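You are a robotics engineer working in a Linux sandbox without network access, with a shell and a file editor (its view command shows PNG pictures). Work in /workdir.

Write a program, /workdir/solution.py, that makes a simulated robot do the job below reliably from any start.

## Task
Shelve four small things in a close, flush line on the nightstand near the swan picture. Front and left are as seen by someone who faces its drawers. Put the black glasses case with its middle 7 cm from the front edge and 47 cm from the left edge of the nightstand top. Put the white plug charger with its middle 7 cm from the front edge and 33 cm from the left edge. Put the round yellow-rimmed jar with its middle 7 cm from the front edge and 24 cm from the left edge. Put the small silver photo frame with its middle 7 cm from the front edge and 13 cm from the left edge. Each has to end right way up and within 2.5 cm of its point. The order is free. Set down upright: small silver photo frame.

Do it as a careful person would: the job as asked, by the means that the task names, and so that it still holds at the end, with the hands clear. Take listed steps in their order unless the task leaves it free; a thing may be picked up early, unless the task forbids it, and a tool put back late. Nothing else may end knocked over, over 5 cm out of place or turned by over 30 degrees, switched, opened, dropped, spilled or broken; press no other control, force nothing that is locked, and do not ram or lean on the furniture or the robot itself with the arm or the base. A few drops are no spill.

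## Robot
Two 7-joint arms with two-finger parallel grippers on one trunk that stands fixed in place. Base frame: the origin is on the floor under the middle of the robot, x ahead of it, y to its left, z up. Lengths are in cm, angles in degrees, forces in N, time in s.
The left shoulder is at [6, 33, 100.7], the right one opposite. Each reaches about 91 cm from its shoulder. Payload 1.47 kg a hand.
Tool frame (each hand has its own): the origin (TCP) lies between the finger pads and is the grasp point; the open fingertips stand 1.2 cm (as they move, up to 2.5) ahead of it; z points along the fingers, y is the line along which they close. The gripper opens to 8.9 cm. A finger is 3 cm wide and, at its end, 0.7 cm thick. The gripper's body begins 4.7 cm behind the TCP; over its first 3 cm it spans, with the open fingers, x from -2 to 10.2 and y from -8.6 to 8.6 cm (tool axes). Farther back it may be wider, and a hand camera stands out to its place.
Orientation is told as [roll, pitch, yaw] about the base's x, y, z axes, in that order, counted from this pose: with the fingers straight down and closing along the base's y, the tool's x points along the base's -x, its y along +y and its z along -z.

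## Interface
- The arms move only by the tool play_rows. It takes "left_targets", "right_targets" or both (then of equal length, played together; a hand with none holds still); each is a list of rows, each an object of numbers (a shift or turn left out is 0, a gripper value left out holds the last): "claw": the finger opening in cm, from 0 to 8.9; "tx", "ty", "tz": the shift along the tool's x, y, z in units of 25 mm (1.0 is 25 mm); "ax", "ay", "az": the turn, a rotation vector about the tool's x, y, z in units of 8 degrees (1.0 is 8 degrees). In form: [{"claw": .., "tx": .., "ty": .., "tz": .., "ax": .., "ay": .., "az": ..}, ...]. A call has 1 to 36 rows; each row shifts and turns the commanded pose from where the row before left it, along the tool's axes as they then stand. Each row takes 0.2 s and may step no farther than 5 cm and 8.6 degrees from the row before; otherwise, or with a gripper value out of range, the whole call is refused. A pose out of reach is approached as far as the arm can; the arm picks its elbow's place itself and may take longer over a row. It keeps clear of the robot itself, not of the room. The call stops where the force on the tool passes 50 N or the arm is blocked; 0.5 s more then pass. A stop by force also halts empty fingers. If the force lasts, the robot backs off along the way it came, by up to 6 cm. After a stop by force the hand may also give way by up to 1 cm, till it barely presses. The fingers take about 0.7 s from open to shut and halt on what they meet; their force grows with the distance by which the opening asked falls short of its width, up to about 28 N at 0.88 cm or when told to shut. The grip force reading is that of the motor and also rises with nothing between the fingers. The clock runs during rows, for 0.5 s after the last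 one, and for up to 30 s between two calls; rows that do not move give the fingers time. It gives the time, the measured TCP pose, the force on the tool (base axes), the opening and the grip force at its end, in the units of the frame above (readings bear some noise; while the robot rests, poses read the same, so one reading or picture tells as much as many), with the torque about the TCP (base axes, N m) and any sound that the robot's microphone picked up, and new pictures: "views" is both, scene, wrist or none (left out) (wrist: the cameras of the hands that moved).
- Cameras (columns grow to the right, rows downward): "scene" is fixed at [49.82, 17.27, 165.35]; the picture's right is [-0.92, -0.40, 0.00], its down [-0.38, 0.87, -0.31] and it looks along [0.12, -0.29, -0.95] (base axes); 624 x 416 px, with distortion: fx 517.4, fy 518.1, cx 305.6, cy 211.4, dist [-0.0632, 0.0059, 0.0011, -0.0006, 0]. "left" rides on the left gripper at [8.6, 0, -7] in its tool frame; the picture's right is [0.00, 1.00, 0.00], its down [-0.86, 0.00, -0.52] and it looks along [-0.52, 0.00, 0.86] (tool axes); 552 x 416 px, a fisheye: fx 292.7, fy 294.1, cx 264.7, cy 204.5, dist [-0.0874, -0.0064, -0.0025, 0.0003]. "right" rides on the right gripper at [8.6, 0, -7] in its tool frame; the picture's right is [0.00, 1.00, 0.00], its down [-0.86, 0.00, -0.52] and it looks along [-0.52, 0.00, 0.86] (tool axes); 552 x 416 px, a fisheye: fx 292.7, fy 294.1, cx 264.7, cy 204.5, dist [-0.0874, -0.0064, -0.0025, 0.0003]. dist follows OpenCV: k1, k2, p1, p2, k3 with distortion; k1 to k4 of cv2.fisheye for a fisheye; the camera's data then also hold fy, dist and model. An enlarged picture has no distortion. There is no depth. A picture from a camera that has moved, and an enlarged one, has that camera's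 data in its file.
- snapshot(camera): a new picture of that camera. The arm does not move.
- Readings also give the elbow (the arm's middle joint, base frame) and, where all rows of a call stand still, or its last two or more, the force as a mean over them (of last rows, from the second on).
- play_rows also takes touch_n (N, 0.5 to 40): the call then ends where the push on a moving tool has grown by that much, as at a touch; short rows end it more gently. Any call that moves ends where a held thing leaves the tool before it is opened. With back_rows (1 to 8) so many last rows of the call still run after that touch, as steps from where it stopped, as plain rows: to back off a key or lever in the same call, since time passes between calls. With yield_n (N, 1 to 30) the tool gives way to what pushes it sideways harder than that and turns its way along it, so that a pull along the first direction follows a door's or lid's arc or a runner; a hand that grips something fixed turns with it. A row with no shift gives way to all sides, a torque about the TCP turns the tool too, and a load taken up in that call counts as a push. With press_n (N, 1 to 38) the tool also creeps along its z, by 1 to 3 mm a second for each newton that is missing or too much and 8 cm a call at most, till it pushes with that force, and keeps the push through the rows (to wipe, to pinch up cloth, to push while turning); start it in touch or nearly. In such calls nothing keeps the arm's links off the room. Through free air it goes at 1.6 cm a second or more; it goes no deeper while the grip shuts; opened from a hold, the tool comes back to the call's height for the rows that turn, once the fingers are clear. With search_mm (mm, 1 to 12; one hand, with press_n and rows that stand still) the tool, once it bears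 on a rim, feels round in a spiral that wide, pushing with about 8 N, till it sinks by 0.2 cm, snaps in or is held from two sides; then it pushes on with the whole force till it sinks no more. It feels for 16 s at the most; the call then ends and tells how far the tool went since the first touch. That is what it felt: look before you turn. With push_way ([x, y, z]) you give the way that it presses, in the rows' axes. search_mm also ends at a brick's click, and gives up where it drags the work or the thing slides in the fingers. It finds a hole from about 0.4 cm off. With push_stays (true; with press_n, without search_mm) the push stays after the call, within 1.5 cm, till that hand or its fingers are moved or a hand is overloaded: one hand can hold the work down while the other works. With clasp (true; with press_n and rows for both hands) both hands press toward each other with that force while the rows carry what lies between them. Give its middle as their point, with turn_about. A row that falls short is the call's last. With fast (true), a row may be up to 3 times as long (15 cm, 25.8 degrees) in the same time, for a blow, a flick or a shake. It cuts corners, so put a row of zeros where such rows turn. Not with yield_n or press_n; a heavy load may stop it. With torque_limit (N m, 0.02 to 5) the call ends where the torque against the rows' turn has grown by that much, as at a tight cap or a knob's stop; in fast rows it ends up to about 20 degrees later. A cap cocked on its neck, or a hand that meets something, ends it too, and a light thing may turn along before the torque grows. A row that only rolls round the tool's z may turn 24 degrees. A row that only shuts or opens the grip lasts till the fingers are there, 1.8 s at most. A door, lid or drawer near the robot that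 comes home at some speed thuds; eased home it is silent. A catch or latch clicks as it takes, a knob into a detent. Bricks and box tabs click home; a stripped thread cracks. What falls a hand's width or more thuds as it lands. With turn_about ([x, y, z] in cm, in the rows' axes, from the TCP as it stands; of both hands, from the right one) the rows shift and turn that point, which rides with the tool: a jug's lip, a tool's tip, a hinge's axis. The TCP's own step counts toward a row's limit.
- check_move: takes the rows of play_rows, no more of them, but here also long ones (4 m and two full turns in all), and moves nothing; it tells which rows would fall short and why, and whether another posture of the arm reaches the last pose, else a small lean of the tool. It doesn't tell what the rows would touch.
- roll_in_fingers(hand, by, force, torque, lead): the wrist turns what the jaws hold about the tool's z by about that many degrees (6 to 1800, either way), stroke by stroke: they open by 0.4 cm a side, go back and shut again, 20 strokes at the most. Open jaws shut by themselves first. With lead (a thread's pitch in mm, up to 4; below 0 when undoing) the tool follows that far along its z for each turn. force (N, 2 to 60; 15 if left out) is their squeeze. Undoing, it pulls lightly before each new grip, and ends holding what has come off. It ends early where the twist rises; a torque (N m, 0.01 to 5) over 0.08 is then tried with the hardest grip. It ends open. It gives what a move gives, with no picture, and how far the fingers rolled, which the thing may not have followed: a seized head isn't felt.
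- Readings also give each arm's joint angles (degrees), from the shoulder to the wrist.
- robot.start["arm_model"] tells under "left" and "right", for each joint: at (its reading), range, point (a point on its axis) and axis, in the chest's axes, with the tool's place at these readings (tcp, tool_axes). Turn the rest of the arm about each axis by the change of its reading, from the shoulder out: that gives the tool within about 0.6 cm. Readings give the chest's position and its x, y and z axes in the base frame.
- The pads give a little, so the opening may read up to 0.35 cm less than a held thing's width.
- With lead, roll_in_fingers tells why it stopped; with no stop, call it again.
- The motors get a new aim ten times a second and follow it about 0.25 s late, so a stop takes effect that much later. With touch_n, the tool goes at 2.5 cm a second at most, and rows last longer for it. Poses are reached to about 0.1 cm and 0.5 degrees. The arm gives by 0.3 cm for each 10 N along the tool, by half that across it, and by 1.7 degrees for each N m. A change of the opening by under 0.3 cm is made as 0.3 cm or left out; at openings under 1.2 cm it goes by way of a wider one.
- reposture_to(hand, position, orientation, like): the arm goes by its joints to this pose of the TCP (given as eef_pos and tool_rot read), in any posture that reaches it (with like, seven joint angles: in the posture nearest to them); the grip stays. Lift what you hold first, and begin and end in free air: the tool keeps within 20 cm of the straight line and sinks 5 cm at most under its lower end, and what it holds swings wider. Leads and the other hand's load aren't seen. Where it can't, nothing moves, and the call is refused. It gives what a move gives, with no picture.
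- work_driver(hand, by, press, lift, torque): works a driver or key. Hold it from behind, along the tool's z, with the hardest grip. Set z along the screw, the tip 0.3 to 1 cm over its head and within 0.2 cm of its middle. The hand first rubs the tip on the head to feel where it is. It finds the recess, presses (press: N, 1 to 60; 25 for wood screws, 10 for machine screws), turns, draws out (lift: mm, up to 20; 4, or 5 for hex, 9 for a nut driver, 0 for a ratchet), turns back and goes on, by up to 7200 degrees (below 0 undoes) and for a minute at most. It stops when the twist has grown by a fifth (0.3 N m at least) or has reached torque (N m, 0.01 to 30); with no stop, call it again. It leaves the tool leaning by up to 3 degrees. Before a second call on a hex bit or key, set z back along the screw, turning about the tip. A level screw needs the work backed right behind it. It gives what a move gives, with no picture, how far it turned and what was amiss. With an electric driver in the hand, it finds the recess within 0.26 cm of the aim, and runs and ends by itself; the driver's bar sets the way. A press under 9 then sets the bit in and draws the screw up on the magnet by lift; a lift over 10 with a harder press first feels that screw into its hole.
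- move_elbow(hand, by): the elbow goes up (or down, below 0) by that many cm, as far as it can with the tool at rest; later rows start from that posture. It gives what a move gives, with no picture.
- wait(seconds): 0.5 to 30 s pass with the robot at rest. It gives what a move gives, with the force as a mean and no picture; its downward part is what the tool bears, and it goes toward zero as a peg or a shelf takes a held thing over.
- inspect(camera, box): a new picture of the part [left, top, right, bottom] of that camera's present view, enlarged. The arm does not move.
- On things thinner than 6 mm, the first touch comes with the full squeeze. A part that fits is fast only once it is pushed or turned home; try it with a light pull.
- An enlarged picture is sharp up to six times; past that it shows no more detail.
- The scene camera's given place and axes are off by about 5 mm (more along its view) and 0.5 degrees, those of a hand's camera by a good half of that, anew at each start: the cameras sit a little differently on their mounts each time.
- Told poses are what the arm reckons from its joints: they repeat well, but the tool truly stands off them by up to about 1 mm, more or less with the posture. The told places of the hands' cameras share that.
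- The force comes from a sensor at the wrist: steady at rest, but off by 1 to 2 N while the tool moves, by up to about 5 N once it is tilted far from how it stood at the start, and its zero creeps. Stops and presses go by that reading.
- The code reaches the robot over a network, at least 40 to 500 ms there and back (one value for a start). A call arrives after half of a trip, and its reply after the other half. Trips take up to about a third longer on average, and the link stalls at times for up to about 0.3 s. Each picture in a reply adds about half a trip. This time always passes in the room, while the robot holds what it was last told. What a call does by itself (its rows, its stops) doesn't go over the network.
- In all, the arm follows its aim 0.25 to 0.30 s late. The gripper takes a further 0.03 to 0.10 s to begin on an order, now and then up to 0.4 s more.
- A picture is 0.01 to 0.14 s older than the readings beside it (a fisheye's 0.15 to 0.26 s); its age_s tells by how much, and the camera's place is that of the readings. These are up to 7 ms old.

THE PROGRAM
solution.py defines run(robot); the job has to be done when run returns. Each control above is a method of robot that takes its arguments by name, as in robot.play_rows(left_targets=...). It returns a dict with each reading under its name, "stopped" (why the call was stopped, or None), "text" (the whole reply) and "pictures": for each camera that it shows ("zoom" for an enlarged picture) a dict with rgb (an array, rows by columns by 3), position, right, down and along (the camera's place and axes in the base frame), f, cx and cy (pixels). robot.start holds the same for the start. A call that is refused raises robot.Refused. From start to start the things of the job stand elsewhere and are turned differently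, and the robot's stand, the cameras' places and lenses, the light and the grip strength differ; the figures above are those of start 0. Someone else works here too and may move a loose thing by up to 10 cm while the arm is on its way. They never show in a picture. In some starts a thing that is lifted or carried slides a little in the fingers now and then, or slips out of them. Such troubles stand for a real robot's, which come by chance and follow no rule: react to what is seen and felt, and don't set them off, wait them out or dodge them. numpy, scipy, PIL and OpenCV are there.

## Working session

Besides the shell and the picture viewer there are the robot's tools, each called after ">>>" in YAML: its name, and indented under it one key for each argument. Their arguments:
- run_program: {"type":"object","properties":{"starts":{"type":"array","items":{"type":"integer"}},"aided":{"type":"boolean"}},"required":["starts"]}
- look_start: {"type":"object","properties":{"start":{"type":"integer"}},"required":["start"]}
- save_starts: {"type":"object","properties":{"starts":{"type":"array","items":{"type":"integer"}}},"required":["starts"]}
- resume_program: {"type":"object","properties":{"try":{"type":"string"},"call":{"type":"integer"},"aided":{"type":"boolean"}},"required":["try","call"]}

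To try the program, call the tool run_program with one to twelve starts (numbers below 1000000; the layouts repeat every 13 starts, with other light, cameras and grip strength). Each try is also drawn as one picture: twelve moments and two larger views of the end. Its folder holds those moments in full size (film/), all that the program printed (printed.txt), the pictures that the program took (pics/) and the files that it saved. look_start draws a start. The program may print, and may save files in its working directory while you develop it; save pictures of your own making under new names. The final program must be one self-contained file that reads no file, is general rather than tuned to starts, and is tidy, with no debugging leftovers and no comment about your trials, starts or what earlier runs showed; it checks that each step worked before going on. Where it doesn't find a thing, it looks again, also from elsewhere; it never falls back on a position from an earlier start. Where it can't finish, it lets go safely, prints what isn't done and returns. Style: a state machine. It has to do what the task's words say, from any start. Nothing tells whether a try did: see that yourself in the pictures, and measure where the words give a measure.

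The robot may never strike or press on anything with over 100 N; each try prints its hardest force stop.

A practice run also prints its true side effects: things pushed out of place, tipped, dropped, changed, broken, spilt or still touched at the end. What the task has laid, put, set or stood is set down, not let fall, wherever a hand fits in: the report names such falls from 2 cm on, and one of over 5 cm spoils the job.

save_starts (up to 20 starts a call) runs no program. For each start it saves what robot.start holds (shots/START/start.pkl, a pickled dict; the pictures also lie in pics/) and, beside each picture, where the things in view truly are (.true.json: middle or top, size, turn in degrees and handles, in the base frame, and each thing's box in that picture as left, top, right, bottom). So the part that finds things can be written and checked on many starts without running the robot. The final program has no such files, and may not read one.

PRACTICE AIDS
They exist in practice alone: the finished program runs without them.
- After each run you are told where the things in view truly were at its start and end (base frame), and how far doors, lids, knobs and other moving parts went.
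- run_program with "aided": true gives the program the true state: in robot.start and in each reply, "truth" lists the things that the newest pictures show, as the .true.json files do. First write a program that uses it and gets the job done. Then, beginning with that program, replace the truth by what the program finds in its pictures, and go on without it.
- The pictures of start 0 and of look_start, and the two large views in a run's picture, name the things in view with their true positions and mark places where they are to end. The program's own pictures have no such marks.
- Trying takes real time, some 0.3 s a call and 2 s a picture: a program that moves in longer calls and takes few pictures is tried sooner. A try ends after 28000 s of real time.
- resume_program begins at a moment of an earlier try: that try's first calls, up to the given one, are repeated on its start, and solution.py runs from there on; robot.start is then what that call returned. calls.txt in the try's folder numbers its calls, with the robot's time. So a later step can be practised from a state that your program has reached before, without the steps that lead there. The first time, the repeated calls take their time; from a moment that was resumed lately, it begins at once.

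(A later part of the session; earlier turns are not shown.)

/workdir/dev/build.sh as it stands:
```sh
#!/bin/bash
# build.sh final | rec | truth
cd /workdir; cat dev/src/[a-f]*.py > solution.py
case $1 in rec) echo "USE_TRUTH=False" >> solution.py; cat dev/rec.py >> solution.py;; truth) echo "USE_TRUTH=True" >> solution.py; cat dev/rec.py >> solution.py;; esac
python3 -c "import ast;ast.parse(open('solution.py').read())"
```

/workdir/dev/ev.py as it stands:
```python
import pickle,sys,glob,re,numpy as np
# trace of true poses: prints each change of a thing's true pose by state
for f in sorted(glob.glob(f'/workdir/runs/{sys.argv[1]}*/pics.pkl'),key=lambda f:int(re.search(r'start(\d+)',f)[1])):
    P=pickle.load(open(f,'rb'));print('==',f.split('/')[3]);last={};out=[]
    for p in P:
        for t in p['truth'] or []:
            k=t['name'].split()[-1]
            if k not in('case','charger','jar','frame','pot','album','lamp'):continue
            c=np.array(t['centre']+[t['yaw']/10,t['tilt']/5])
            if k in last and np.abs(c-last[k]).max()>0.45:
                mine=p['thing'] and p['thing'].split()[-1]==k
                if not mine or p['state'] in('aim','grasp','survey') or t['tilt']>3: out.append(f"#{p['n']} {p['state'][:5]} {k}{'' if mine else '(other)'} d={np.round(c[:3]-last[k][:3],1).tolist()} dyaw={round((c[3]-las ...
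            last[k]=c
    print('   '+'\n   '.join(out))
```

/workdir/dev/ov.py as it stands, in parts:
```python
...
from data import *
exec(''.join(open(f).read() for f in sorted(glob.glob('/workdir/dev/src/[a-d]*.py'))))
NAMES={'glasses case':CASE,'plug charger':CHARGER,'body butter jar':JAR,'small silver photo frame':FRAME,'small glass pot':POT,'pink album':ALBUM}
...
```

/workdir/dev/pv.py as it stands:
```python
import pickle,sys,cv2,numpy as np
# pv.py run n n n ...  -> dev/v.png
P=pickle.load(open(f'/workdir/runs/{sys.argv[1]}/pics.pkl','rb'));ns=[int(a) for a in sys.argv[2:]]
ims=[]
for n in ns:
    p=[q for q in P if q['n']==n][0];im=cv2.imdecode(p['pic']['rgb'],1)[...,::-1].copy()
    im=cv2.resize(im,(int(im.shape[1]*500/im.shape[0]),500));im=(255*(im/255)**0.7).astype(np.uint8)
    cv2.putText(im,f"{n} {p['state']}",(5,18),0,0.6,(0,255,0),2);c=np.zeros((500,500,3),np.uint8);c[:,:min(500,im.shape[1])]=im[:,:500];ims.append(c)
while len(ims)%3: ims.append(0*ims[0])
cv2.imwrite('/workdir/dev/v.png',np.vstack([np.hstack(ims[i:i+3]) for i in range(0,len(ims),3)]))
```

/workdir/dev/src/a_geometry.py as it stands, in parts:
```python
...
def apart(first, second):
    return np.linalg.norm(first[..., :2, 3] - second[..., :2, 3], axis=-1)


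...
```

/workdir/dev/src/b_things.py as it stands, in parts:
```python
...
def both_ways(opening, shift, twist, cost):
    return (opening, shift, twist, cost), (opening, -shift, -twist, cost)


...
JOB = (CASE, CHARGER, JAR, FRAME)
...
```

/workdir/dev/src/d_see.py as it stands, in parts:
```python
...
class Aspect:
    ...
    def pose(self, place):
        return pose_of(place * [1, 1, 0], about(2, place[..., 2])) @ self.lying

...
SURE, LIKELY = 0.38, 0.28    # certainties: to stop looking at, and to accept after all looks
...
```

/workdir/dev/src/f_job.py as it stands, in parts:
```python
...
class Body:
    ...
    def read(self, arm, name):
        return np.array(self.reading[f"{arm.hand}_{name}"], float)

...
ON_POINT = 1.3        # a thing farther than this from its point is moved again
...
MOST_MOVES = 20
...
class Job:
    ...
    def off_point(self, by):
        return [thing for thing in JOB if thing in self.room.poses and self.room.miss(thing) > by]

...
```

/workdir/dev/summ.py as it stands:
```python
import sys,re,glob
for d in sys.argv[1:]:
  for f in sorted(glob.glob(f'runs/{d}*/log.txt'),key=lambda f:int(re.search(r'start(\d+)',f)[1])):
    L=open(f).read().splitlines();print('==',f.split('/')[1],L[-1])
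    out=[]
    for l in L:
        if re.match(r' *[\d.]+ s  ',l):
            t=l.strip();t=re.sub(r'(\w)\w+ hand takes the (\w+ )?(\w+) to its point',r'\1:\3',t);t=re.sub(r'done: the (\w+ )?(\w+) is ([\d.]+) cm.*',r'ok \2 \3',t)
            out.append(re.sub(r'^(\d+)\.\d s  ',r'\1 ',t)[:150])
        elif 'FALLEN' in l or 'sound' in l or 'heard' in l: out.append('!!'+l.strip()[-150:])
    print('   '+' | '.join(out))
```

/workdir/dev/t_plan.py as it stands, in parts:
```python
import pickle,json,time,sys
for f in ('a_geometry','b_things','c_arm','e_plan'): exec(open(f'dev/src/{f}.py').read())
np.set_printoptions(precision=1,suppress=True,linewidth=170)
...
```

```bash
cd /workdir; ls runs/011_start53; python3 dev/summ.py 011; grep -h "SEE\|TOP\|PRES" runs/011_start5[23]/log.txt | cut -c7-230; python3 dev/ev.py 011
```

```text
calls.txt
film
film.png
log.txt
pics
pics.pkl
printed.txt
solution.py
start.pkl
== 011_start52 cpu 41
   32 r:case | 44 the glasses case does not show where it was | 63 r:case | 126 r:charger | 178 l:frame | 234 l:jar | 286 ok case 0.3 | 286 ok charger 0.2 | 286 ok jar 0.0 | 286 ok frame 0.0
== 011_start53 cpu 88
   31 l:jar | 115 r:case | 186 r:frame | 246 r:charger | 265 the fingers closed to 4.5 cm, not 3.6 | 290 r:charger | 308 the fingers closed to 4.6 cm, not 3.6 | 334 r:charger | 352 the fingers closed to 4.5 cm, not 3.6 | 379 l:charger | 397 the fingers closed to 4.5 cm, not 3.6 | 423 r:charger | 442 the fingers closed to 4.5 cm, not 3.6 | 468 r:charger | 488 the fingers closed to 4.5 cm, not 3.6 | 515 l:charger | 536 the fingers closed to 4.5 cm, not 3.6 | 561 r:charger | 621 ok case 0.2 | 621 ok charger 0.1 | 621 ok jar 0.2 | 621 ok frame 0.2
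TOP ([55.34, 21.81], np.float64(-0.29), np.float32(0.58))
TOP ([56.09, 22.0], np.float64(0.0), np.float32(0.46))
SEE lamp [24.3, 57.4] y0 s0.69 | jar [23.9, 7.9] y90 s0.90 | frame [18.8, 21.7] y137 s1.31 l1.23 | charger [2.3, 22.6] y-89 s1.32 l1.79 | pot [34.1, 18.4] y90 s0.84 | case [8.1, 35.6] y1 s0.72
PRES glasses case 0.37
SEE lamp [24.3, 57.4] y-0 s0.74 | jar [23.9, 7.9] y90 s0.89 | frame [18.8, 21.7] y136 s1.33 l1.19 | charger [2.3, 22.6] y-90 s1.51 l2.18 | pot [34.0, 18.4] y90 s0.87 | case [13.9, 38.0] y2 s0.88
PRES glasses case 0.93
PRES glasses case 0.86
SEE lamp [24.3, 57.4] y0 s0.69 | jar [23.9, 7.8] y90 s0.89 | frame [18.8, 21.7] y137 s1.35 l1.26 | charger [2.3, 22.6] y-90 s1.55 l2.25 | pot [34.1, 18.4] y90 s0.87 | case [7.1, 46.7] y90 s0.80
PRES plug charger 1.00
PRES plug charger 1.00
SEE lamp [24.4, 57.3] y-0 s0.72 | jar [23.9, 7.9] y90 s0.90 | frame [18.8, 21.7] y136 s1.34 l1.21 | charger [7.1, 32.9] y-89 s1.54 l1.99 | pot [34.0, 18.4] y90 s0.87 | case [7.1, 46.7] y90 s0.80
PRES photo frame 0.95
PRES photo frame 0.84
SEE lamp [24.4, 57.4] y-0 s0.69 | jar [23.9, 7.9] y90 s0.91 | frame [7.1, 13.0] y-120 s1.25 l1.26 | charger [7.1, 32.9] y-90 s1.58 l2.07 | pot [34.1, 18.4] y90 s0.87 | case [7.1, 46.8] y90 s0.80
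PRES jar 0.99
PRES jar 0.84
SEE lamp [24.4, 57.4] y-0 s0.69 | jar [7.0, 24.0] y90 s0.84 | frame [7.0, 13.0] y-120 s1.16 l1.06 | charger [7.1, 32.9] y-89 s1.55 l1.82 | pot [34.1, 18.3] y90 s0.86 | case [7.2, 46.7] y90 s0.78
TOP ([56.34, 17.67], np.float64(-0.11), np.float32(0.54))
TOP ([56.15, 16.8], np.float64(-0.39), np.float32(0.38))
SEE lamp [24.4, 57.2] y-1 s0.75 | jar [23.9, 7.7] y90 s0.84 | frame [19.8, 29.8] y-6 s1.14 l0.85 | charger [22.8, 17.4] y-91 s1.74 l2.56 | pot [34.1, 18.1] y90 s0.86 | case [18.1, 38.0] y-1 s0.70
PRES jar 1.00
PRES jar 0.93
SEE lamp [24.4, 57.2] y-0 s0.77 | jar [6.8, 24.0] y90 s0.75 | frame [19.8, 29.8] y-6 s1.16 l0.87 | charger [22.8, 17.4] y-91 s1.74 l2.59 | pot [34.1, 18.1] y90 s0.87 | case [18.1, 38.0] y179 s0.73
PRES glasses case 0.95
PRES glasses case 0.90
SEE lamp [24.4, 57.2] y-1 s0.72 | jar [6.8, 24.0] y90 s0.74 | frame [19.8, 29.8] y-6 s1.14 l0.84 | charger [22.8, 17.4] y-91 s1.76 l2.66 | pot [34.1, 18.1] y90 s0.87 | case [6.9, 47.2] y90 s0.76
PRES photo frame 0.98
PRES photo frame 0.85
SEE lamp [24.4, 57.1] y-0 s0.70 | jar [6.8, 24.0] y90 s0.75 | frame [7.2, 12.9] y-30 s0.85 l0.54 | charger [22.8, 17.4] y-90 s1.78 l2.59 | pot [34.1, 18.1] y90 s0.85 | case [6.9, 47.2] y90 s0.73
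PRES plug charger 1.00
PRES plug charger 1.00
SEE lamp [24.4, 57.2] y-1 s0.70 | jar [6.8, 24.0] y90 s0.77 | frame [7.2, 12.9] y-30 s0.86 l0.54 | charger [22.8, 17.4] y-91 s1.77 l2.55 | pot [34.1, 18.1] y90 s0.87 | case [6.8, 47.2] y90 s0.75
PRES plug charger 1.00
PRES plug charger 0.99
SEE lamp [24.4, 57.1] y-1 s0.71 | jar [6.8, 24.0] y90 s0.74 | frame [7.2, 12.9] y-30 s0.89 l0.61 | charger [22.7, 17.4] y-92 s1.78 l2.56 | pot [34.1, 18.1] y90 s0.85 | case [6.8, 47.2] y90 s0.72
PRES plug charger 1.00
PRES plug charger 1.00
SEE lamp [24.4, 57.1] y-1 s0.71 | jar [6.8, 24.0] y90 s0.77 | frame [7.2, 12.9] y-30 s0.86 l0.57 | charger [22.7, 17.3] y-92 s1.77 l2.55 | pot [34.1, 18.1] y90 s0.87 | case [6.8, 47.2] y90 s0.71
PRES plug charger 1.00
PRES plug charger 1.00
SEE lamp [24.4, 57.1] y-1 s0.71 | jar [6.8, 24.0] y90 s0.75 | frame [7.2, 12.9] y-30 s0.87 l0.55 | charger [22.6, 17.4] y-91 s1.76 l2.53 | pot [34.1, 18.1] y90 s0.87 | case [6.9, 47.2] y90 s0.73
PRES plug charger 1.00
PRES plug charger 0.99
SEE lamp [24.4, 57.1] y-1 s0.71 | jar [6.8, 24.0] y90 s0.77 | frame [7.2, 12.9] y-30 s0.87 l0.59 | charger [22.6, 17.4] y-91 s1.77 l2.57 | pot [34.1, 18.1] y90 s0.86 | case [6.8, 47.2] y90 s0.70
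PRES plug charger 1.00
PRES plug charger 1.00
SEE lamp [24.4, 57.1] y-1 s0.69 | jar [6.8, 24.0] y90 s0.77 | frame [7.2, 12.9] y-30 s0.88 l0.58 | charger [22.5, 17.3] y-93 s1.79 l2.60 | pot [34.1, 18.1] y90 s0.87 | case [6.8, 47.2] y90 s0.72
PRES plug charger 1.00
PRES plug charger 1.00
SEE lamp [24.4, 57.1] y-0 s0.71 | jar [6.8, 24.0] y90 s0.76 | frame [7.2, 12.9] y-30 s0.84 l0.49 | charger [22.4, 17.4] y-91 s1.76 l2.49 | pot [34.1, 18.1] y90 s0.85 | case [6.8, 47.2] y90 s0.75
PRES plug charger 1.00
PRES plug charger 1.00
SEE lamp [24.4, 57.2] y-0 s0.70 | jar [6.8, 24.0] y90 s0.76 | frame [7.2, 12.9] y-31 s0.86 l0.57 | charger [7.0, 32.9] y-31 s1.69 l2.46 | pot [34.1, 18.1] y90 s0.85 | case [6.8, 47.2] y90 s0.72
== 011_start52
   #37 look_ case(other) d=[-6.8, -8.8, 0.0] dyaw=-93 tilt=0
   #57 look_ charger(other) d=[4.8, -10.3, 0.0] dyaw=0 tilt=0
   #78 look_ frame(other) d=[-11.9, 8.7, 0.0] dyaw=-257 tilt=0
   #97 look_ jar(other) d=[-16.8, -16.0, 0.0] dyaw=46 tilt=0
== 011_start53
   #24 look_ jar(other) d=[-17.0, -16.3, 0.0] dyaw=14 tilt=0
   #46 look_ case(other) d=[-11.3, -9.2, 0.0] dyaw=-90 tilt=1
   #66 look_ frame(other) d=[-12.6, 16.8, 0.0] dyaw=-24 tilt=0
   #205 look_ charger(other) d=[-15.5, -15.5, 0.0] dyaw=61 tilt=0
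```

View /workdir/runs/011_start53/film.png

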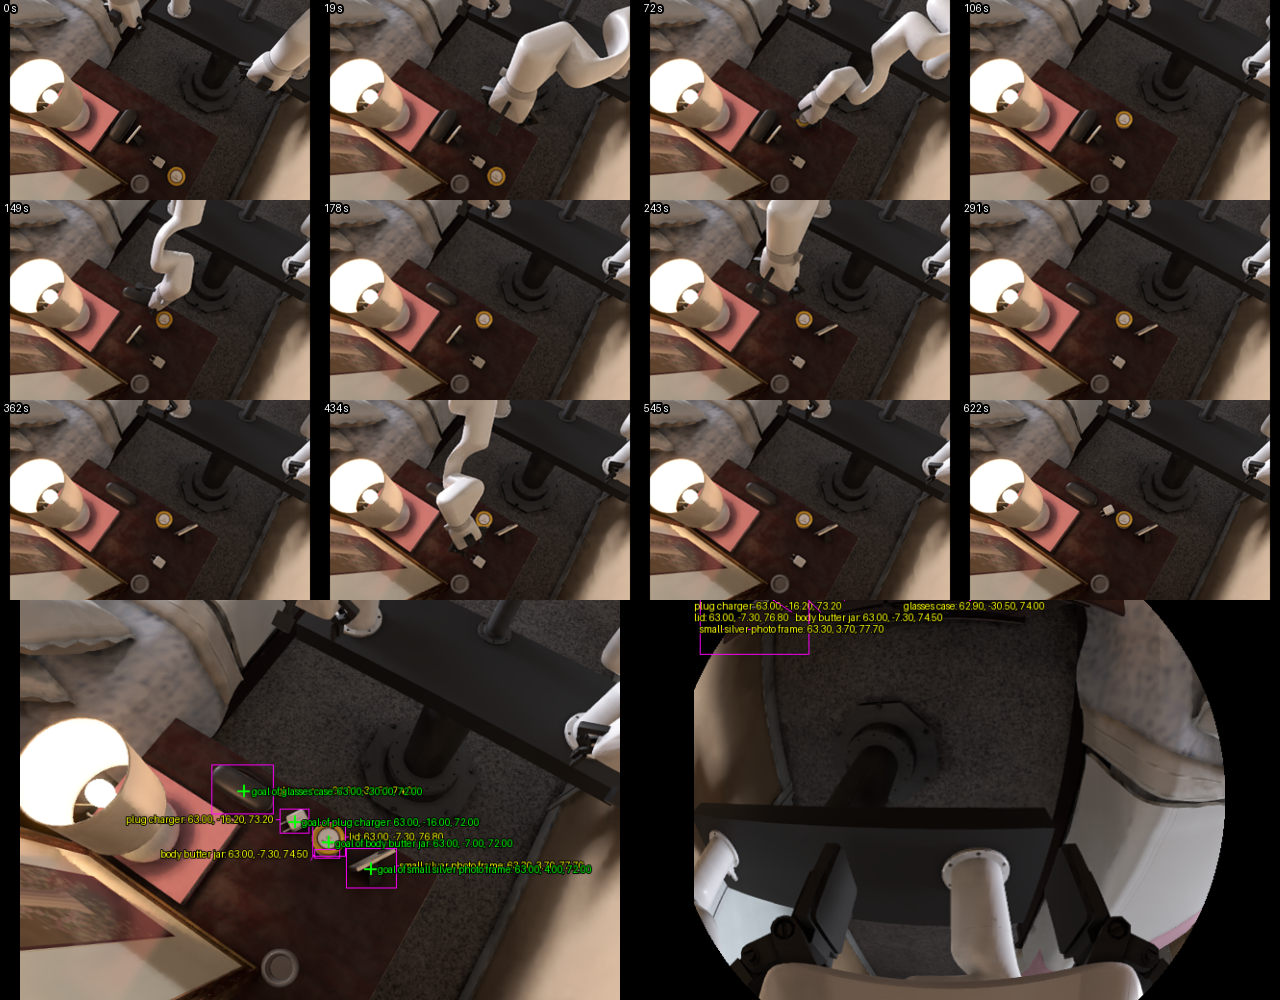

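```bash
cd /workdir; grep -A3 "reach pic" runs/011_start53/log.txt | grep -A3 charger | grep -v PRES | cut -c1-170 | head -40; n=$(grep "reach pic.*charger" runs/011_start53/log.txt | sed 's/ *#\([0-9]*\).*/\1/' | head -3); python3 dev/pv.py 011_start53 $n
```

```text
      #76 reach pic right [('charger', [78.9, -0.7, 73.2], -90.0, 0)]
      #77 grasp play r 265.0 [78.31, -1.05, 75.48] [0.0, 30.0, -115.0] F[0.1, -0.1, -0.1] w4.48 g21.3 
 265.0 s  the fingers closed to 4.5 cm, not 3.6
--
      #93 reach pic right [('charger', [78.9, -0.7, 73.2], -91.0, 0)]
      #94 grasp play r 308.9 [78.3, -0.87, 75.38] [0.3, -30.3, 63.6] F[0.1, 0.1, 0.1] w4.6 g20.7 
 308.9 s  the fingers closed to 4.6 cm, not 3.6
--
      #110 reach pic right [('charger', [78.8, -0.6, 73.2], -91.0, 0)]
      #111 grasp play r 352.9 [78.22, -0.94, 75.5] [0.1, 29.9, -117.3] F[0.2, 0.1, -0.2] w4.52 g21.1 
 352.9 s  the fingers closed to 4.5 cm, not 3.6
--
      #127 reach pic left [('charger', [78.8, -0.6, 73.2], -92.0, 0)]
      #128 grasp play l 397.6 [78.23, 1.53, 75.49] [0.2, 30.0, 113.0] F[0.6, -0.7, 0.2] w4.52 g20.6 
 397.6 s  the fingers closed to 4.5 cm, not 3.6
--
      #144 reach pic right [('charger', [78.7, -0.7, 73.2], -91.0, 0)]
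      #145 grasp play r 442.1 [78.11, -1.03, 75.48] [-0.1, -30.1, 63.9] F[0.3, 0.3, 0.2] w4.52 g21.1 
 442.1 s  the fingers closed to 4.5 cm, not 3.6
--
      #161 reach pic right [('charger', [78.7, -0.7, 73.2], -91.0, 0)]
      #162 grasp play r 488.9 [78.05, -0.96, 75.49] [-0.3, 30.1, -116.0] F[0.4, -0.1, 0.0] w4.48 g20.7 
 488.9 s  the fingers closed to 4.5 cm, not 3.6
--
      #178 reach pic left [('charger', [78.6, -0.6, 73.2], -93.0, 0)]
      #179 grasp play l 536.0 [78.11, 1.5, 75.5] [0.0, 30.3, 111.5] F[0.9, -0.8, 0.0] w4.48 g20.4 
 536.0 s  the fingers closed to 4.5 cm, not 3.6
--
      #195 reach pic right [('charger', [78.5, -0.7, 73.2], -92.0, 0)]
      #196 grasp play r 583.7 [77.82, -0.68, 74.94] [-0.3, 19.7, 178.0] F[0.6, -0.2, 0.2] w6.19 g20.4 
      #197 transport play r 589.7 [62.61, -16.86, 77.54] [0.2, 20.0, -120.3] F[0.5, -0.2, -0.4] w6.19 g21.0 
```

View /workdir/dev/v.png

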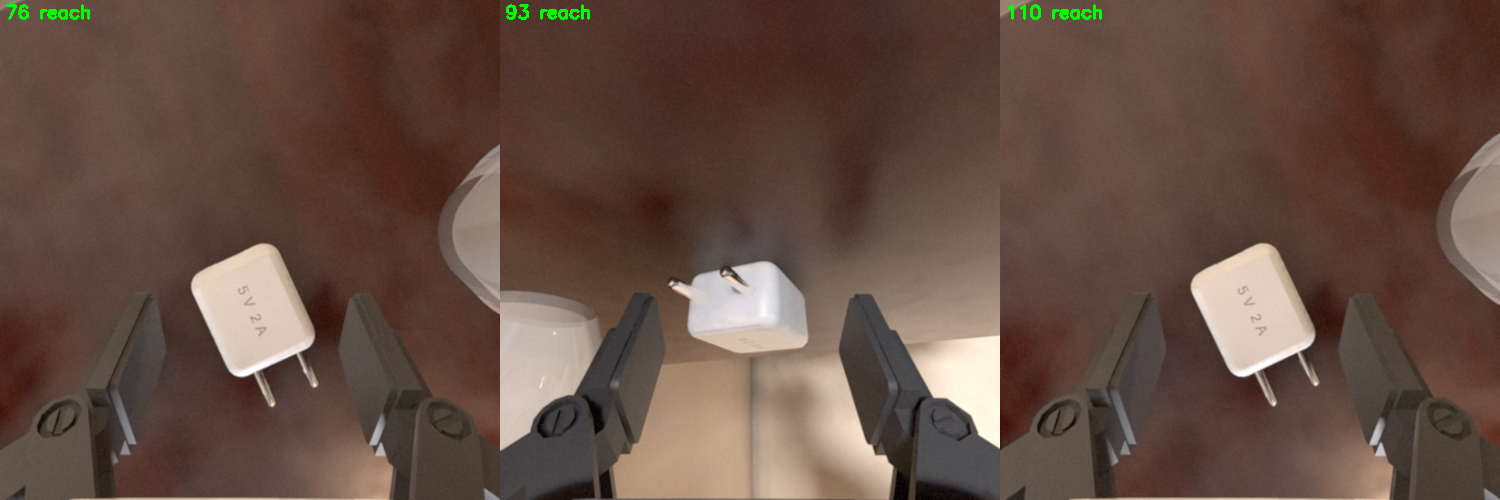

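```bash
cd /workdir/dev; cat > sub.py <<'E'
def sub(f,a,b):
    f='/workdir/dev/src/'+{'a':'a_geometry','b':'b_things','c':'c_arm','d':'d_see','e':'e_plan','f':'f_job'}[f]+'.py'
    s=open(f).read();assert s.count(a)==1,(f,a,s.count(a));open(f,'w').write(s.replace(a,b))
E
python3 - <<'E'
from sub import sub
sub('b','''3.6, 0.8,
          ((6.5, 0, 0, 0), (5.2, 0, 0, 1), *both_ways(7.0, 0, 25, 4))),''','''3.6, 0.8, ((6.5, 0, 0, 0), (5.2, 0, 0, 1))),''')
sub('b','(7.6, 0, 0, 1)), 5)]','(7.6, 0, 0, 1)), 4)]')
sub('e','''    for failed in room.failed_picks:
        costs += 5 * (np.abs(pose @ entries - failed) < [0.3, 0.3, 0.3, 1.5]).all((1, 2))
''','''    for failed in room.failed_picks:
        alike = np.abs((pose @ entries)[:, :3, 1] @ failed[:3, 1]) > 0.98
        costs += 4 * (alike & (apart(pose @ entries, failed) < 3))
''')
sub('f','''        lens, tool, opening = self.robot.start["pictures"][arm.hand], self.pose(arm), self.opening(arm)
''','''        lens = self.robot.start["pictures"][arm.hand]
        tool, opening = self.pose(arm), self.opening(arm)
''')
sub('f','''        for thing in JOB:
            self.room.poses.pop(thing, None)
        self.room.poses.update({thing: seen.pose for thing, seen in self.sightings.items()
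                                if thing in JOB or seen.score > SURE or thing not in self.room.poses})
        return self.plan if self.off_point(ON_POINT) and self.moves_tried < MOST_MOVES else self.finish
''','''        poses = self.room.poses
        for thing in JOB:
            poses.pop(thing, None)
        for thing, seen in self.sightings.items():
            if thing not in poses or seen.score > SURE:
                poses[thing] = seen.pose
        if self.off_point(ON_POINT) and self.moves_tried < MOST_MOVES:
            return self.plan
        return self.finish
''')
E
cat t_plan.py; ./build.sh rec
```

```text
import pickle,json,time,sys
for f in ('a_geometry','b_things','c_arm','e_plan'): exec(open(f'dev/src/{f}.py').read())
np.set_printoptions(precision=1,suppress=True,linewidth=170)
NAMES={'glasses case':CASE,'plug charger':CHARGER,'body butter jar':JAR,'small silver photo frame':FRAME}
def load(n):
    s=pickle.load(open(f'shots/{n}/start.pkl','rb'));T={}
    for c in ('scene','left','right'):
        for t in json.load(open(f'shots/{n}/pics/000_{c}.true.json'))['things']: T.setdefault(t['name'],t)
    x,y,_=T['left nightstand top']['top'];room=Room(pose_of((x-9,y+37,72)))
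    for k,th in NAMES.items(): room.poses[th.name]=th.resting(*T[k]['centre'][:2],about(2,T[k]['yaw']))
    room.poses['album']=ALBUM.resting(*room.spot(24.5,57.5)[:2],np.eye(3));room.poses['glass pot']=POT.resting(*room.spot(34,18.5)[:2],np.eye(3))
    return s,room
def desc(m): return f"{m.thing.name[:7]}/{m.arm.hand[0]} c{m.cost:.0f} o{m.opening} lean{lean_of(stance_pose(m.pick)):.0f} h{m.way[1][2]-m.pick[2]:.0f} y{yaw_of(m.target):.0f}"
def simulate(room,starts):
    left=list(JOB);out=[];t0=time.time()
    for k in range(4):
        for m in plan_order(left,room,starts): out.append(desc(m));room=after(room,m);left.remove(m.thing)
        if not left: break
        m=plan_parking(left,room,starts)
        if not m: break
        out.append('PARK '+desc(m));room=after(room,m)
        if m.thing not in left: left.append(m.thing)
    return ' | '.join(out)+(' STUCK '+str([t.name for t in left]) if left else '')+f' {time.time()-t0:.0f}s'
if __name__=='__main__':
  for n in map(int,sys.argv[1:]):
    s,room=load(n);arms=[Arm(h,s) for h in HANDS];starts={a:(a.park_joints,a.park) for a in arms}
    print(n,simulate(room,starts),flush=True)
```

```bash
cd /workdir; sed -i "s/room.poses\[th.name\]/room.poses[th]/; s/room.poses\['album'\]/room.poses[ALBUM]/; s/room.poses\['glass pot'\]/room.poses[POT]/" dev/t_plan.py; export OMP_NUM_THREADS=1; (python3 dev/t_plan.py 0 1 2 3 4 5 6 > /tmp/a.txt &  python3 dev/t_plan.py 7 8 9 10 11 12 > /tmp/b.txt; wait); cat /tmp/a.txt /tmp/b.txt
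```

```text
0 glasses/r c3 o8.9 lean0 h2 y-90 | plug ch/r c1 o6.5 lean0 h2 y-90 | photo f/l c3 o4.6 lean23 h2 y-105 | jar/l c2 o8.9 lean20 h2 y-30 4s
1 plug ch/l c11 o7.6 lean30 h2 y-90 | jar/l c2 o8.9 lean30 h2 y-120 | glasses/r c13 o7.4 lean10 h4 y-90 | photo f/r c5 o4.6 lean23 h2 y-30 16s
2 glasses/r c3 o8.9 lean0 h2 y-90 | plug ch/l c1 o6.5 lean10 h2 y-90 | jar/l c2 o8.9 lean20 h2 y-135 | photo f/r c12 o5.2 lean51 h2 y-30 16s
3 glasses/r c3 o8.9 lean0 h2 y-90 | plug ch/l c1 o6.5 lean0 h2 y-90 | jar/l c1 o8.9 lean10 h2 y-90 | photo f/l c5 o4.6 lean32 h2 y-90 10s
4 glasses/r c3 o8.9 lean0 h2 y-90 | plug ch/l c1 o6.5 lean10 h2 y-90 | jar/l c1 o8.9 lean10 h2 y-105 | photo f/r c2 o4.6 lean16 h2 y-90 20s
5 glasses/r c4 o8.9 lean0 h4 y-90 | plug ch/l c1 o6.5 lean0 h2 y-90 | jar/l c1 o8.9 lean10 h2 y-90 | photo f/l c6 o4.6 lean51 h2 y-90 5s
6 plug ch/l c1 o6.5 lean10 h2 y-90 | jar/l c1 o8.9 lean10 h2 y-90 | glasses/l c13 o8.9 lean30 h4 y-90 | photo f/l c3 o4.6 lean32 h2 y-90 13s
7 plug ch/r c1 o6.5 lean0 h2 y-90 | jar/l c1 o8.9 lean10 h2 y-105 | photo f/r c2 o4.6 lean16 h2 y-90 | glasses/r c8 o7.4 lean0 h4 y90 24s
8 glasses/r c3 o8.9 lean0 h2 y-90 | plug ch/l c1 o6.5 lean0 h2 y-90 | jar/l c1 o8.9 lean10 h2 y-90 | photo f/l c3 o4.6 lean32 h2 y-90 4s
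9 glasses/r c3 o8.9 lean0 h2 y-90 | plug ch/r c1 o6.5 lean0 h2 y-90 | jar/l c2 o8.9 lean20 h2 y-135 | photo f/r c11 o6.2 lean32 h2 y-90 6s
10 glasses/r c3 o8.9 lean0 h2 y-90 | plug ch/r c1 o6.5 lean0 h2 y-90 | jar/l c1 o8.9 lean10 h2 y-105 | photo f/r c4 o4.6 lean32 h2 y-45 15s
11 plug ch/l c1 o6.5 lean0 h2 y-90 | glasses/r c10 o7.4 lean10 h4 y-90 | jar/l c1 o8.9 lean10 h2 y-90 | photo f/r c2 o4.6 lean16 h2 y-90 14s
12 jar/l c1 o8.9 lean10 h2 y-90 | glasses/r c3 o8.9 lean0 h2 y-90 | photo f/l c4 o4.6 lean41 h2 y-90 | plug ch/l c13 o8.6 lean20 h2 y-30 13s
```

>>> run_program:
  starts: [104,105,106,107,108,109,110,111,112,113,114,115]

```text
start 104: the program ran to its end; ended at 287 s after 108 calls; force stops 0; side effects: none; picture: runs/012_start104/film.png
truly, at the start (base frame, cm): glasses case middle [64.1, -13.7, 74.0], turned 0.0 degrees; left nightstand top top [65.0, -15.0, 72.0], turned -90.0 degrees; plug charger middle [58.3, -0.6, 73.2], turned -90.0 degrees; body butter jar middle [80.0, 14.0, 74.5], turned -90.0 degrees; small silver photo frame middle [75.0, 0.3, 77.7], turned 137.0 degrees; left bedside lamp middle [82.5, -35.5, 92.4], turned -90.0 degrees; pink album middle [80.5, -35.5, 73.5], turned -90.0 degrees; lid middle [80.0, 14.0, 76.8], turned -90.0 degrees; left felt-lined drawer middle [73.3, -15.0, 64.1], slid to 0.0 (shut 0.0, open 27.0)
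truly, at the end (base frame, cm): glasses case middle [63.2, -25.1, 74.0], turned 89.0 degrees; left nightstand top top [65.0, -15.0, 72.0], turned -90.0 degrees; plug charger middle [63.2, -11.1, 73.2], turned -90.0 degrees; body butter jar middle [63.1, -2.0, 74.5], turned -45.0 degrees; small silver photo frame middle [63.1, 9.0, 77.7], turned -120.0 degrees
truly, parts that move: left felt-lined drawer slides from 0 (shut) to 270 (open) mm: 0 at the start, 0 to 0 on the way, 0 at the end; left pull-out tray slides from 0 (shut) to 260 (open) mm: 0 at the start, 0 to 0 on the way, 0 at the end; upper left bedside drawer slides from 0 (shut) to 300 (open) mm: 0 at the start, 0 to 0 on the way, 0 at the end

start 105: the program ran to its end; ended at 273 s after 92 calls; force stops 0; side effects: none; picture: runs/012_start105/film.png
truly, at the start (base frame, cm): glasses case middle [74.2, -21.3, 74.0], turned 0.0 degrees; left nightstand top top [65.0, -20.0, 72.0], turned -90.0 degrees; plug charger middle [78.9, -0.7, 73.2], turned -90.0 degrees; body butter jar middle [80.0, 9.0, 74.5], turned -90.0 degrees; small silver photo frame middle [75.9, -13.1, 77.7], turned -6.0 degrees; lid middle [80.0, 9.0, 76.8], turned -90.0 degrees
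truly, at the end (base frame, cm): glasses case middle [62.8, -30.6, 74.0], turned -93.0 degrees; left nightstand top top [65.0, -20.0, 72.0], turned -90.0 degrees; plug charger middle [63.0, -16.3, 73.2], turned -92.0 degrees; body butter jar middle [63.0, -7.4, 74.5], turned -135.0 degrees; small silver photo frame middle [62.9, 3.7, 77.7], turned -30.0 degrees; lid middle [63.0, -7.4, 76.8], turned -135.0 degrees
truly, parts that move: left felt-lined drawer slides from 0 (shut) to 270 (open) mm: 0 at the start, 0 to 0 on the way, 0 at the end; left pull-out tray slides from 0 (shut) to 260 (open) mm: 0 at the start, 0 to 0 on the way, 0 at the end; upper left bedside drawer slides from 0 (shut) to 300 (open) mm: 0 at the start, 0 to 0 on the way, 0 at the end

start 106: the program ran to its end; ended at 314 s after 106 calls; force stops 0; side effects: none; picture: runs/012_start106/film.png
truly, at the start (base frame, cm): glasses case middle [65.1, -7.9, 74.0], turned 0.0 degrees; left nightstand top top [65.0, -15.0, 72.0], turned -90.0 degrees; plug charger middle [58.0, 18.4, 73.2], turned -90.0 degrees; body butter jar middle [80.0, 14.0, 74.5], turned -90.0 degrees; small silver photo frame middle [85.4, -11.8, 77.7], turned -27.0 degrees; lid middle [80.0, 14.0, 76.8], turned -90.0 degrees
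truly, at the end (base frame, cm): glasses case middle [62.9, -25.3, 74.0], turned -92.0 degrees; left nightstand top top [65.0, -15.0, 72.0], turned -90.0 degrees; plug charger middle [62.9, -11.0, 73.2], turned -90.0 degrees; body butter jar middle [62.9, -2.3, 74.5], turned -136.0 degrees; small silver photo frame middle [63.2, 9.0, 77.7], turned -30.0 degrees
truly, parts that move: left felt-lined drawer slides from 0 (shut) to 270 (open) mm: 0 at the start, 0 to 0 on the way, 0 at the end; left pull-out tray slides from 0 (shut) to 260 (open) mm: 0 at the start, 0 to 0 on the way, 0 at the end; left lamp switch turns from -12 (shut) to 12 (open) degrees: 12 at the start, 12 to 12 on the way, 12 at the end; upper left bedside drawer slides from 0 (shut) to 300 (open) mm: 0 at the start, 0 to 0 on the way, 0 at the end

start 107: the program ran to its end; ended at 263 s after 92 calls; force stops 0; side effects: none; picture: runs/012_start107/film.png
truly, at the start (base frame, cm): glasses case middle [57.0, -7.4, 74.0], turned 0.0 degrees; left nightstand top top [60.0, -10.0, 72.0], turned -90.0 degrees; plug charger middle [64.3, 20.6, 73.2], turned -90.0 degrees; body butter jar middle [75.0, 19.0, 74.5], turned -90.0 degrees; small silver photo frame middle [77.1, -1.0, 77.7], turned 93.0 degrees; lid middle [75.0, 19.0, 76.8], turned -90.0 degrees; left bedside lamp middle [77.5, -30.5, 92.4], turned -90.0 degrees
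truly, at the end (base frame, cm): glasses case middle [58.0, -19.6, 74.0], turned 88.0 degrees; left nightstand top top [60.0, -10.0, 72.0], turned -90.0 degrees; plug charger middle [57.9, -5.9, 73.2], turned -90.0 degrees; body butter jar middle [58.0, 3.1, 74.5], turned -91.0 degrees; small silver photo frame middle [57.9, 14.2, 77.7], turned -90.0 degrees; lid middle [58.0, 3.1, 76.8], turned -91.0 degrees
truly, parts that move: left felt-lined drawer slides from 0 (shut) to 270 (open) mm: 0 at the start, 0 to 0 on the way, 0 at the end; left pull-out tray slides from 0 (shut) to 260 (open) mm: 0 at the start, 0 to 0 on the way, 0 at the end; upper left bedside drawer slides from 0 (shut) to 300 (open) mm: 0 at the start, 0 to 0 on the way, 0 at the end

start 108: the program ran to its end; ended at 303 s after 91 calls; force stops 0; side effects: none; picture: runs/012_start108/film.png
truly, at the start (base frame, cm): glasses case middle [56.9, -7.8, 74.0], turned 0.0 degrees; left nightstand top top [60.0, -20.0, 72.0], turned -90.0 degrees; plug charger middle [63.0, 14.6, 73.2], turned -90.0 degrees; body butter jar middle [75.0, 9.0, 74.5], turned -90.0 degrees; small silver photo frame middle [72.1, -10.5, 77.7], turned -166.0 degrees; lid middle [75.0, 9.0, 76.8], turned -90.0 degrees; left bedside lamp middle [77.5, -40.5, 92.4], turned -90.0 degrees; pink album middle [75.5, -40.5, 73.5], turned -90.0 degrees; small glass pot middle [85.0, -1.5, 75.7], turned -90.0 degrees; left felt-lined drawer middle [68.3, -20.0, 64.1], slid to 0.0 (shut 0.0, open 27.0); left tall rose print middle [93.8, -28.5, 120.6], turned -90.0 degrees
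truly, at the end (base frame, cm): glasses case middle [57.7, -30.0, 74.0], turned 91.0 degrees; left nightstand top top [60.0, -20.0, 72.0], turned -90.0 degrees; plug charger middle [57.8, -16.0, 73.2], turned -90.0 degrees; body butter jar middle [57.9, -7.5, 74.5], turned -121.0 degrees; small silver photo frame middle [57.9, 4.0, 77.7], turned -90.0 degrees; lid middle [57.9, -7.5, 76.8], turned -121.0 degrees
truly, parts that move: left felt-lined drawer slides from 0 (shut) to 270 (open) mm: 0 at the start, 0 to 0 on the way, 0 at the end; left pull-out tray slides from 0 (shut) to 260 (open) mm: 0 at the start, 0 to 0 on the way, 0 at the end; upper left bedside drawer slides from 0 (shut) to 300 (open) mm: 0 at the start, 0 to 0 on the way, 0 at the end

start 109: the program ran to its end; ended at 265 s after 97 calls; force stops 0; side effects: none; picture: runs/012_start109/film.png
truly, at the start (base frame, cm): glasses case middle [65.8, -14.9, 74.0], turned 0.0 degrees; left nightstand top top [60.0, -15.0, 72.0], turned -90.0 degrees; plug charger middle [57.1, 9.4, 73.2], turned -90.0 degrees; body butter jar middle [75.0, 14.0, 74.5], turned -90.0 degrees; small silver photo frame middle [74.0, -5.7, 77.7], turned -76.0 degrees; lid middle [75.0, 14.0, 76.8], turned -90.0 degrees; lace-edged cushion middle [50.4, -98.9, 82.8]
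truly, at the end (base frame, cm): glasses case middle [57.9, -25.1, 74.0], turned -91.0 degrees; left nightstand top top [60.0, -15.0, 72.0], turned -90.0 degrees; plug charger middle [57.9, -10.8, 73.2], turned -90.0 degrees; body butter jar middle [57.8, -1.9, 74.5], turned -92.0 degrees; small silver photo frame middle [57.9, 9.0, 77.7], turned -90.0 degrees; lid middle [57.8, -1.9, 76.8], turned -92.0 degrees
truly, parts that move: left felt-lined drawer slides from 0 (shut) to 270 (open) mm: 0 at the start, 0 to 0 on the way, 0 at the end; left pull-out tray slides from 0 (shut) to 260 (open) mm: 0 at the start, 0 to 0 on the way, 0 at the end; left lamp switch turns from -12 (shut) to 12 (open) degrees: 12 at the start, 12 to 12 on the way, 12 at the end; upper left bedside drawer slides from 0 (shut) to 300 (open) mm: 0 at the start, 0 to 0 on the way, 0 at the end

start 110: the program ran to its end; ended at 332 s after 105 calls; force stops 0; side effects: none; picture: runs/012_start110/film.png
truly, at the start (base frame, cm): glasses case middle [69.3, -16.4, 74.0], turned 0.0 degrees; left nightstand top top [60.0, -15.0, 72.0], turned -90.0 degrees; plug charger middle [58.8, -0.2, 73.2], turned -90.0 degrees; body butter jar middle [75.0, 14.0, 74.5], turned -90.0 degrees; small silver photo frame middle [69.4, -5.8, 77.7], turned -77.0 degrees; left bedside lamp middle [77.5, -35.5, 92.4], turned -90.0 degrees; pink album middle [75.5, -35.5, 73.5], turned -90.0 degrees; lid middle [75.0, 14.0, 76.8], turned -90.0 degrees; left felt-lined drawer middle [68.3, -15.0, 64.1], slid to 0.0 (shut 0.0, open 27.0)
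truly, at the end (base frame, cm): glasses case middle [58.0, -25.2, 74.0], turned -91.0 degrees; left nightstand top top [60.0, -15.0, 72.0], turned -90.0 degrees; plug charger middle [58.1, -10.9, 73.2], turned -90.0 degrees; body butter jar middle [58.1, -1.9, 74.5], turned -90.0 degrees; small silver photo frame middle [58.0, 9.2, 77.7], turned -90.0 degrees; lid middle [58.1, -1.9, 76.8], turned -90.0 degrees
truly, parts that move: left felt-lined drawer slides from 0 (shut) to 270 (open) mm: 0 at the start, 0 to 0 on the way, 0 at the end; left pull-out tray slides from 0 (shut) to 260 (open) mm: 0 at the start, 0 to 0 on the way, 0 at the end; upper left bedside drawer slides from 0 (shut) to 300 (open) mm: 0 at the start, 0 to 0 on the way, 0 at the end

start 111: the program ran to its end; ended at 334 s after 106 calls; force stops 0; side effects: none; picture: runs/012_start111/film.png
truly, at the start (base frame, cm): glasses case middle [76.2, -20.1, 74.0], turned 0.0 degrees; left nightstand top top [60.0, -20.0, 72.0], turned -90.0 degrees; plug charger middle [58.0, 11.0, 73.2], turned -90.0 degrees; body butter jar middle [75.0, 9.0, 74.5], turned -90.0 degrees; small silver photo frame middle [71.6, -5.4, 77.7], turned -178.0 degrees; lid middle [75.0, 9.0, 76.8], turned -90.0 degrees
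truly, at the end (base frame, cm): glasses case middle [58.1, -29.6, 74.0], turned 86.0 degrees; left nightstand top top [60.0, -20.0, 72.0], turned -90.0 degrees; plug charger middle [58.1, -16.0, 73.2], turned -90.0 degrees; body butter jar middle [58.2, -7.1, 74.5], turned -106.0 degrees; small silver photo frame middle [57.9, 4.1, 77.7], turned -90.0 degrees; lid middle [58.2, -7.1, 76.8], turned -106.0 degrees
truly, parts that move: left felt-lined drawer slides from 0 (shut) to 270 (open) mm: 0 at the start, 0 to 0 on the way, 0 at the end; left pull-out tray slides from 0 (shut) to 260 (open) mm: 0 at the start, 0 to 0 on the way, 0 at the end; upper left bedside drawer slides from 0 (shut) to 300 (open) mm: 0 at the start, 0 to 0 on the way, 0 at the end; left lamp switch turns from -12 (shut) to 12 (open) degrees: 12 at the start, 12 to 12 on the way, 12 at the end

start 112: the program ran to its end; ended at 252 s after 90 calls; force stops 0; side effects: none; picture: runs/012_start112/film.png
truly, at the start (base frame, cm): glasses case middle [64.1, -15.6, 74.0], turned 0.0 degrees; left nightstand top top [60.0, -15.0, 72.0], turned -90.0 degrees; plug charger middle [58.0, -3.0, 73.2], turned -90.0 degrees; body butter jar middle [75.0, 14.0, 74.5], turned -90.0 degrees; small silver photo frame middle [74.6, -7.0, 77.7], turned -13.0 degrees; lid middle [75.0, 14.0, 76.8], turned -90.0 degrees; left bedside lamp middle [77.5, -35.5, 92.4], turned -90.0 degrees
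truly, at the end (base frame, cm): glasses case middle [57.8, -24.9, 74.0], turned -93.0 degrees; left nightstand top top [60.0, -15.0, 72.0], turned -90.0 degrees; plug charger middle [57.9, -11.1, 73.2], turned -90.0 degrees; body butter jar middle [57.9, -2.1, 74.5], turned -91.0 degrees; small silver photo frame middle [57.8, 8.8, 77.7], turned -90.0 degrees; lid middle [57.9, -2.1, 76.8], turned -91.0 degrees
truly, parts that move: left felt-lined drawer slides from 0 (shut) to 270 (open) mm: 0 at the start, 0 to 0 on the way, 0 at the end; left pull-out tray slides from 0 (shut) to 260 (open) mm: 0 at the start, 0 to 0 on the way, 0 at the end; upper left bedside drawer slides from 0 (shut) to 300 (open) mm: 0 at the start, 0 to 0 on the way, 0 at the end

start 113: the program ran to its end; ended at 299 s after 108 calls; force stops 0; side effects: none; picture: runs/012_start113/film.png
truly, at the start (base frame, cm): glasses case middle [62.8, -12.2, 74.0], turned 0.0 degrees; left nightstand top top [65.0, -15.0, 72.0], turned -90.0 degrees; plug charger middle [58.6, 9.6, 73.2], turned -90.0 degrees; body butter jar middle [80.0, 14.0, 74.5], turned -90.0 degrees; small silver photo frame middle [77.6, -4.3, 77.7], turned -89.0 degrees; lid middle [80.0, 14.0, 76.8], turned -90.0 degrees
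truly, at the end (base frame, cm): glasses case middle [62.8, -24.7, 74.0], turned 88.0 degrees; left nightstand top top [65.0, -15.0, 72.0], turned -90.0 degrees; plug charger middle [62.9, -11.0, 73.2], turned -90.0 degrees; body butter jar middle [62.9, -1.9, 74.5], turned -136.0 degrees; small silver photo frame middle [62.3, 9.3, 77.7], turned -90.0 degrees
truly, parts that move: left felt-lined drawer slides from 0 (shut) to 270 (open) mm: 0 at the start, 0 to 0 on the way, 0 at the end; left pull-out tray slides from 0 (shut) to 260 (open) mm: 0 at the start, 0 to 0 on the way, 0 at the end; upper left bedside drawer slides from 0 (shut) to 300 (open) mm: 0 at the start, 0 to 0 on the way, 0 at the end

start 114: the program ran to its end; ended at 278 s after 89 calls; force stops 0; side effects: none; picture: runs/012_start114/film.png
truly, at the start (base frame, cm): glasses case middle [59.9, -8.2, 74.0], turned 0.0 degrees; left nightstand top top [60.0, -20.0, 72.0], turned -90.0 degrees; plug charger middle [52.1, 5.5, 73.2], turned -90.0 degrees; body butter jar middle [75.0, 9.0, 74.5], turned -90.0 degrees; small silver photo frame middle [79.3, -19.0, 77.7], turned -27.0 degrees; lid middle [75.0, 9.0, 76.8], turned -90.0 degrees
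truly, at the end (base frame, cm): glasses case middle [58.0, -30.5, 74.0], turned -90.0 degrees; left nightstand top top [60.0, -20.0, 72.0], turned -90.0 degrees; plug charger middle [58.0, -15.9, 73.2], turned -90.0 degrees; body butter jar middle [58.0, -7.3, 74.5], turned -120.0 degrees; small silver photo frame middle [57.7, 4.0, 77.7], turned -45.0 degrees; lid middle [58.0, -7.3, 76.8], turned -120.0 degrees
truly, parts that move: left felt-lined drawer slides from 0 (shut) to 270 (open) mm: 0 at the start, 0 to 0 on the way, 0 at the end; left pull-out tray slides from 0 (shut) to 260 (open) mm: 0 at the start, 0 to 0 on the way, 0 at the end; upper left bedside drawer slides from 0 (shut) to 300 (open) mm: 0 at the start, 0 to 0 on the way, 0 at the end

start 115: the program ran to its end; ended at 298 s after 108 calls; force stops 0; side effects: none; picture: runs/012_start115/film.png
truly, at the start (base frame, cm): glasses case middle [77.6, -15.5, 74.0], turned 0.0 degrees; left nightstand top top [60.0, -15.0, 72.0], turned -90.0 degrees; plug charger middle [55.2, 5.5, 73.2], turned -90.0 degrees; body butter jar middle [75.0, 14.0, 74.5], turned -90.0 degrees; small silver photo frame middle [72.4, 0.5, 77.7], turned 142.0 degrees; lid middle [75.0, 14.0, 76.8], turned -90.0 degrees; left bedside lamp middle [77.5, -35.5, 92.4], turned -90.0 degrees; small glass pot middle [85.0, 3.5, 75.7], turned -90.0 degrees; pink album middle [75.5, -35.5, 73.5], turned -90.0 degrees; left felt-lined drawer middle [68.3, -15.0, 64.1], slid to 0.0 (shut 0.0, open 27.0)
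truly, at the end (base frame, cm): glasses case middle [57.9, -25.5, 74.0], turned -94.0 degrees; left nightstand top top [60.0, -15.0, 72.0], turned -90.0 degrees; plug charger middle [58.1, -11.1, 73.2], turned -90.0 degrees; body butter jar middle [58.1, -2.1, 74.5], turned -91.0 degrees; small silver photo frame middle [58.1, 9.0, 77.7], turned -90.0 degrees; lid middle [58.1, -2.1, 76.8], turned -91.0 degrees
truly, parts that move: left felt-lined drawer slides from 0 (shut) to 270 (open) mm: 0 at the start, 0 to 0 on the way, 0 at the end; left pull-out tray slides from 0 (shut) to 260 (open) mm: 0 at the start, 0 to 0 on the way, 0 at the end; upper left bedside drawer slides from 0 (shut) to 300 (open) mm: 0 at the start, 0 to 0 on the way, 0 at the end
```

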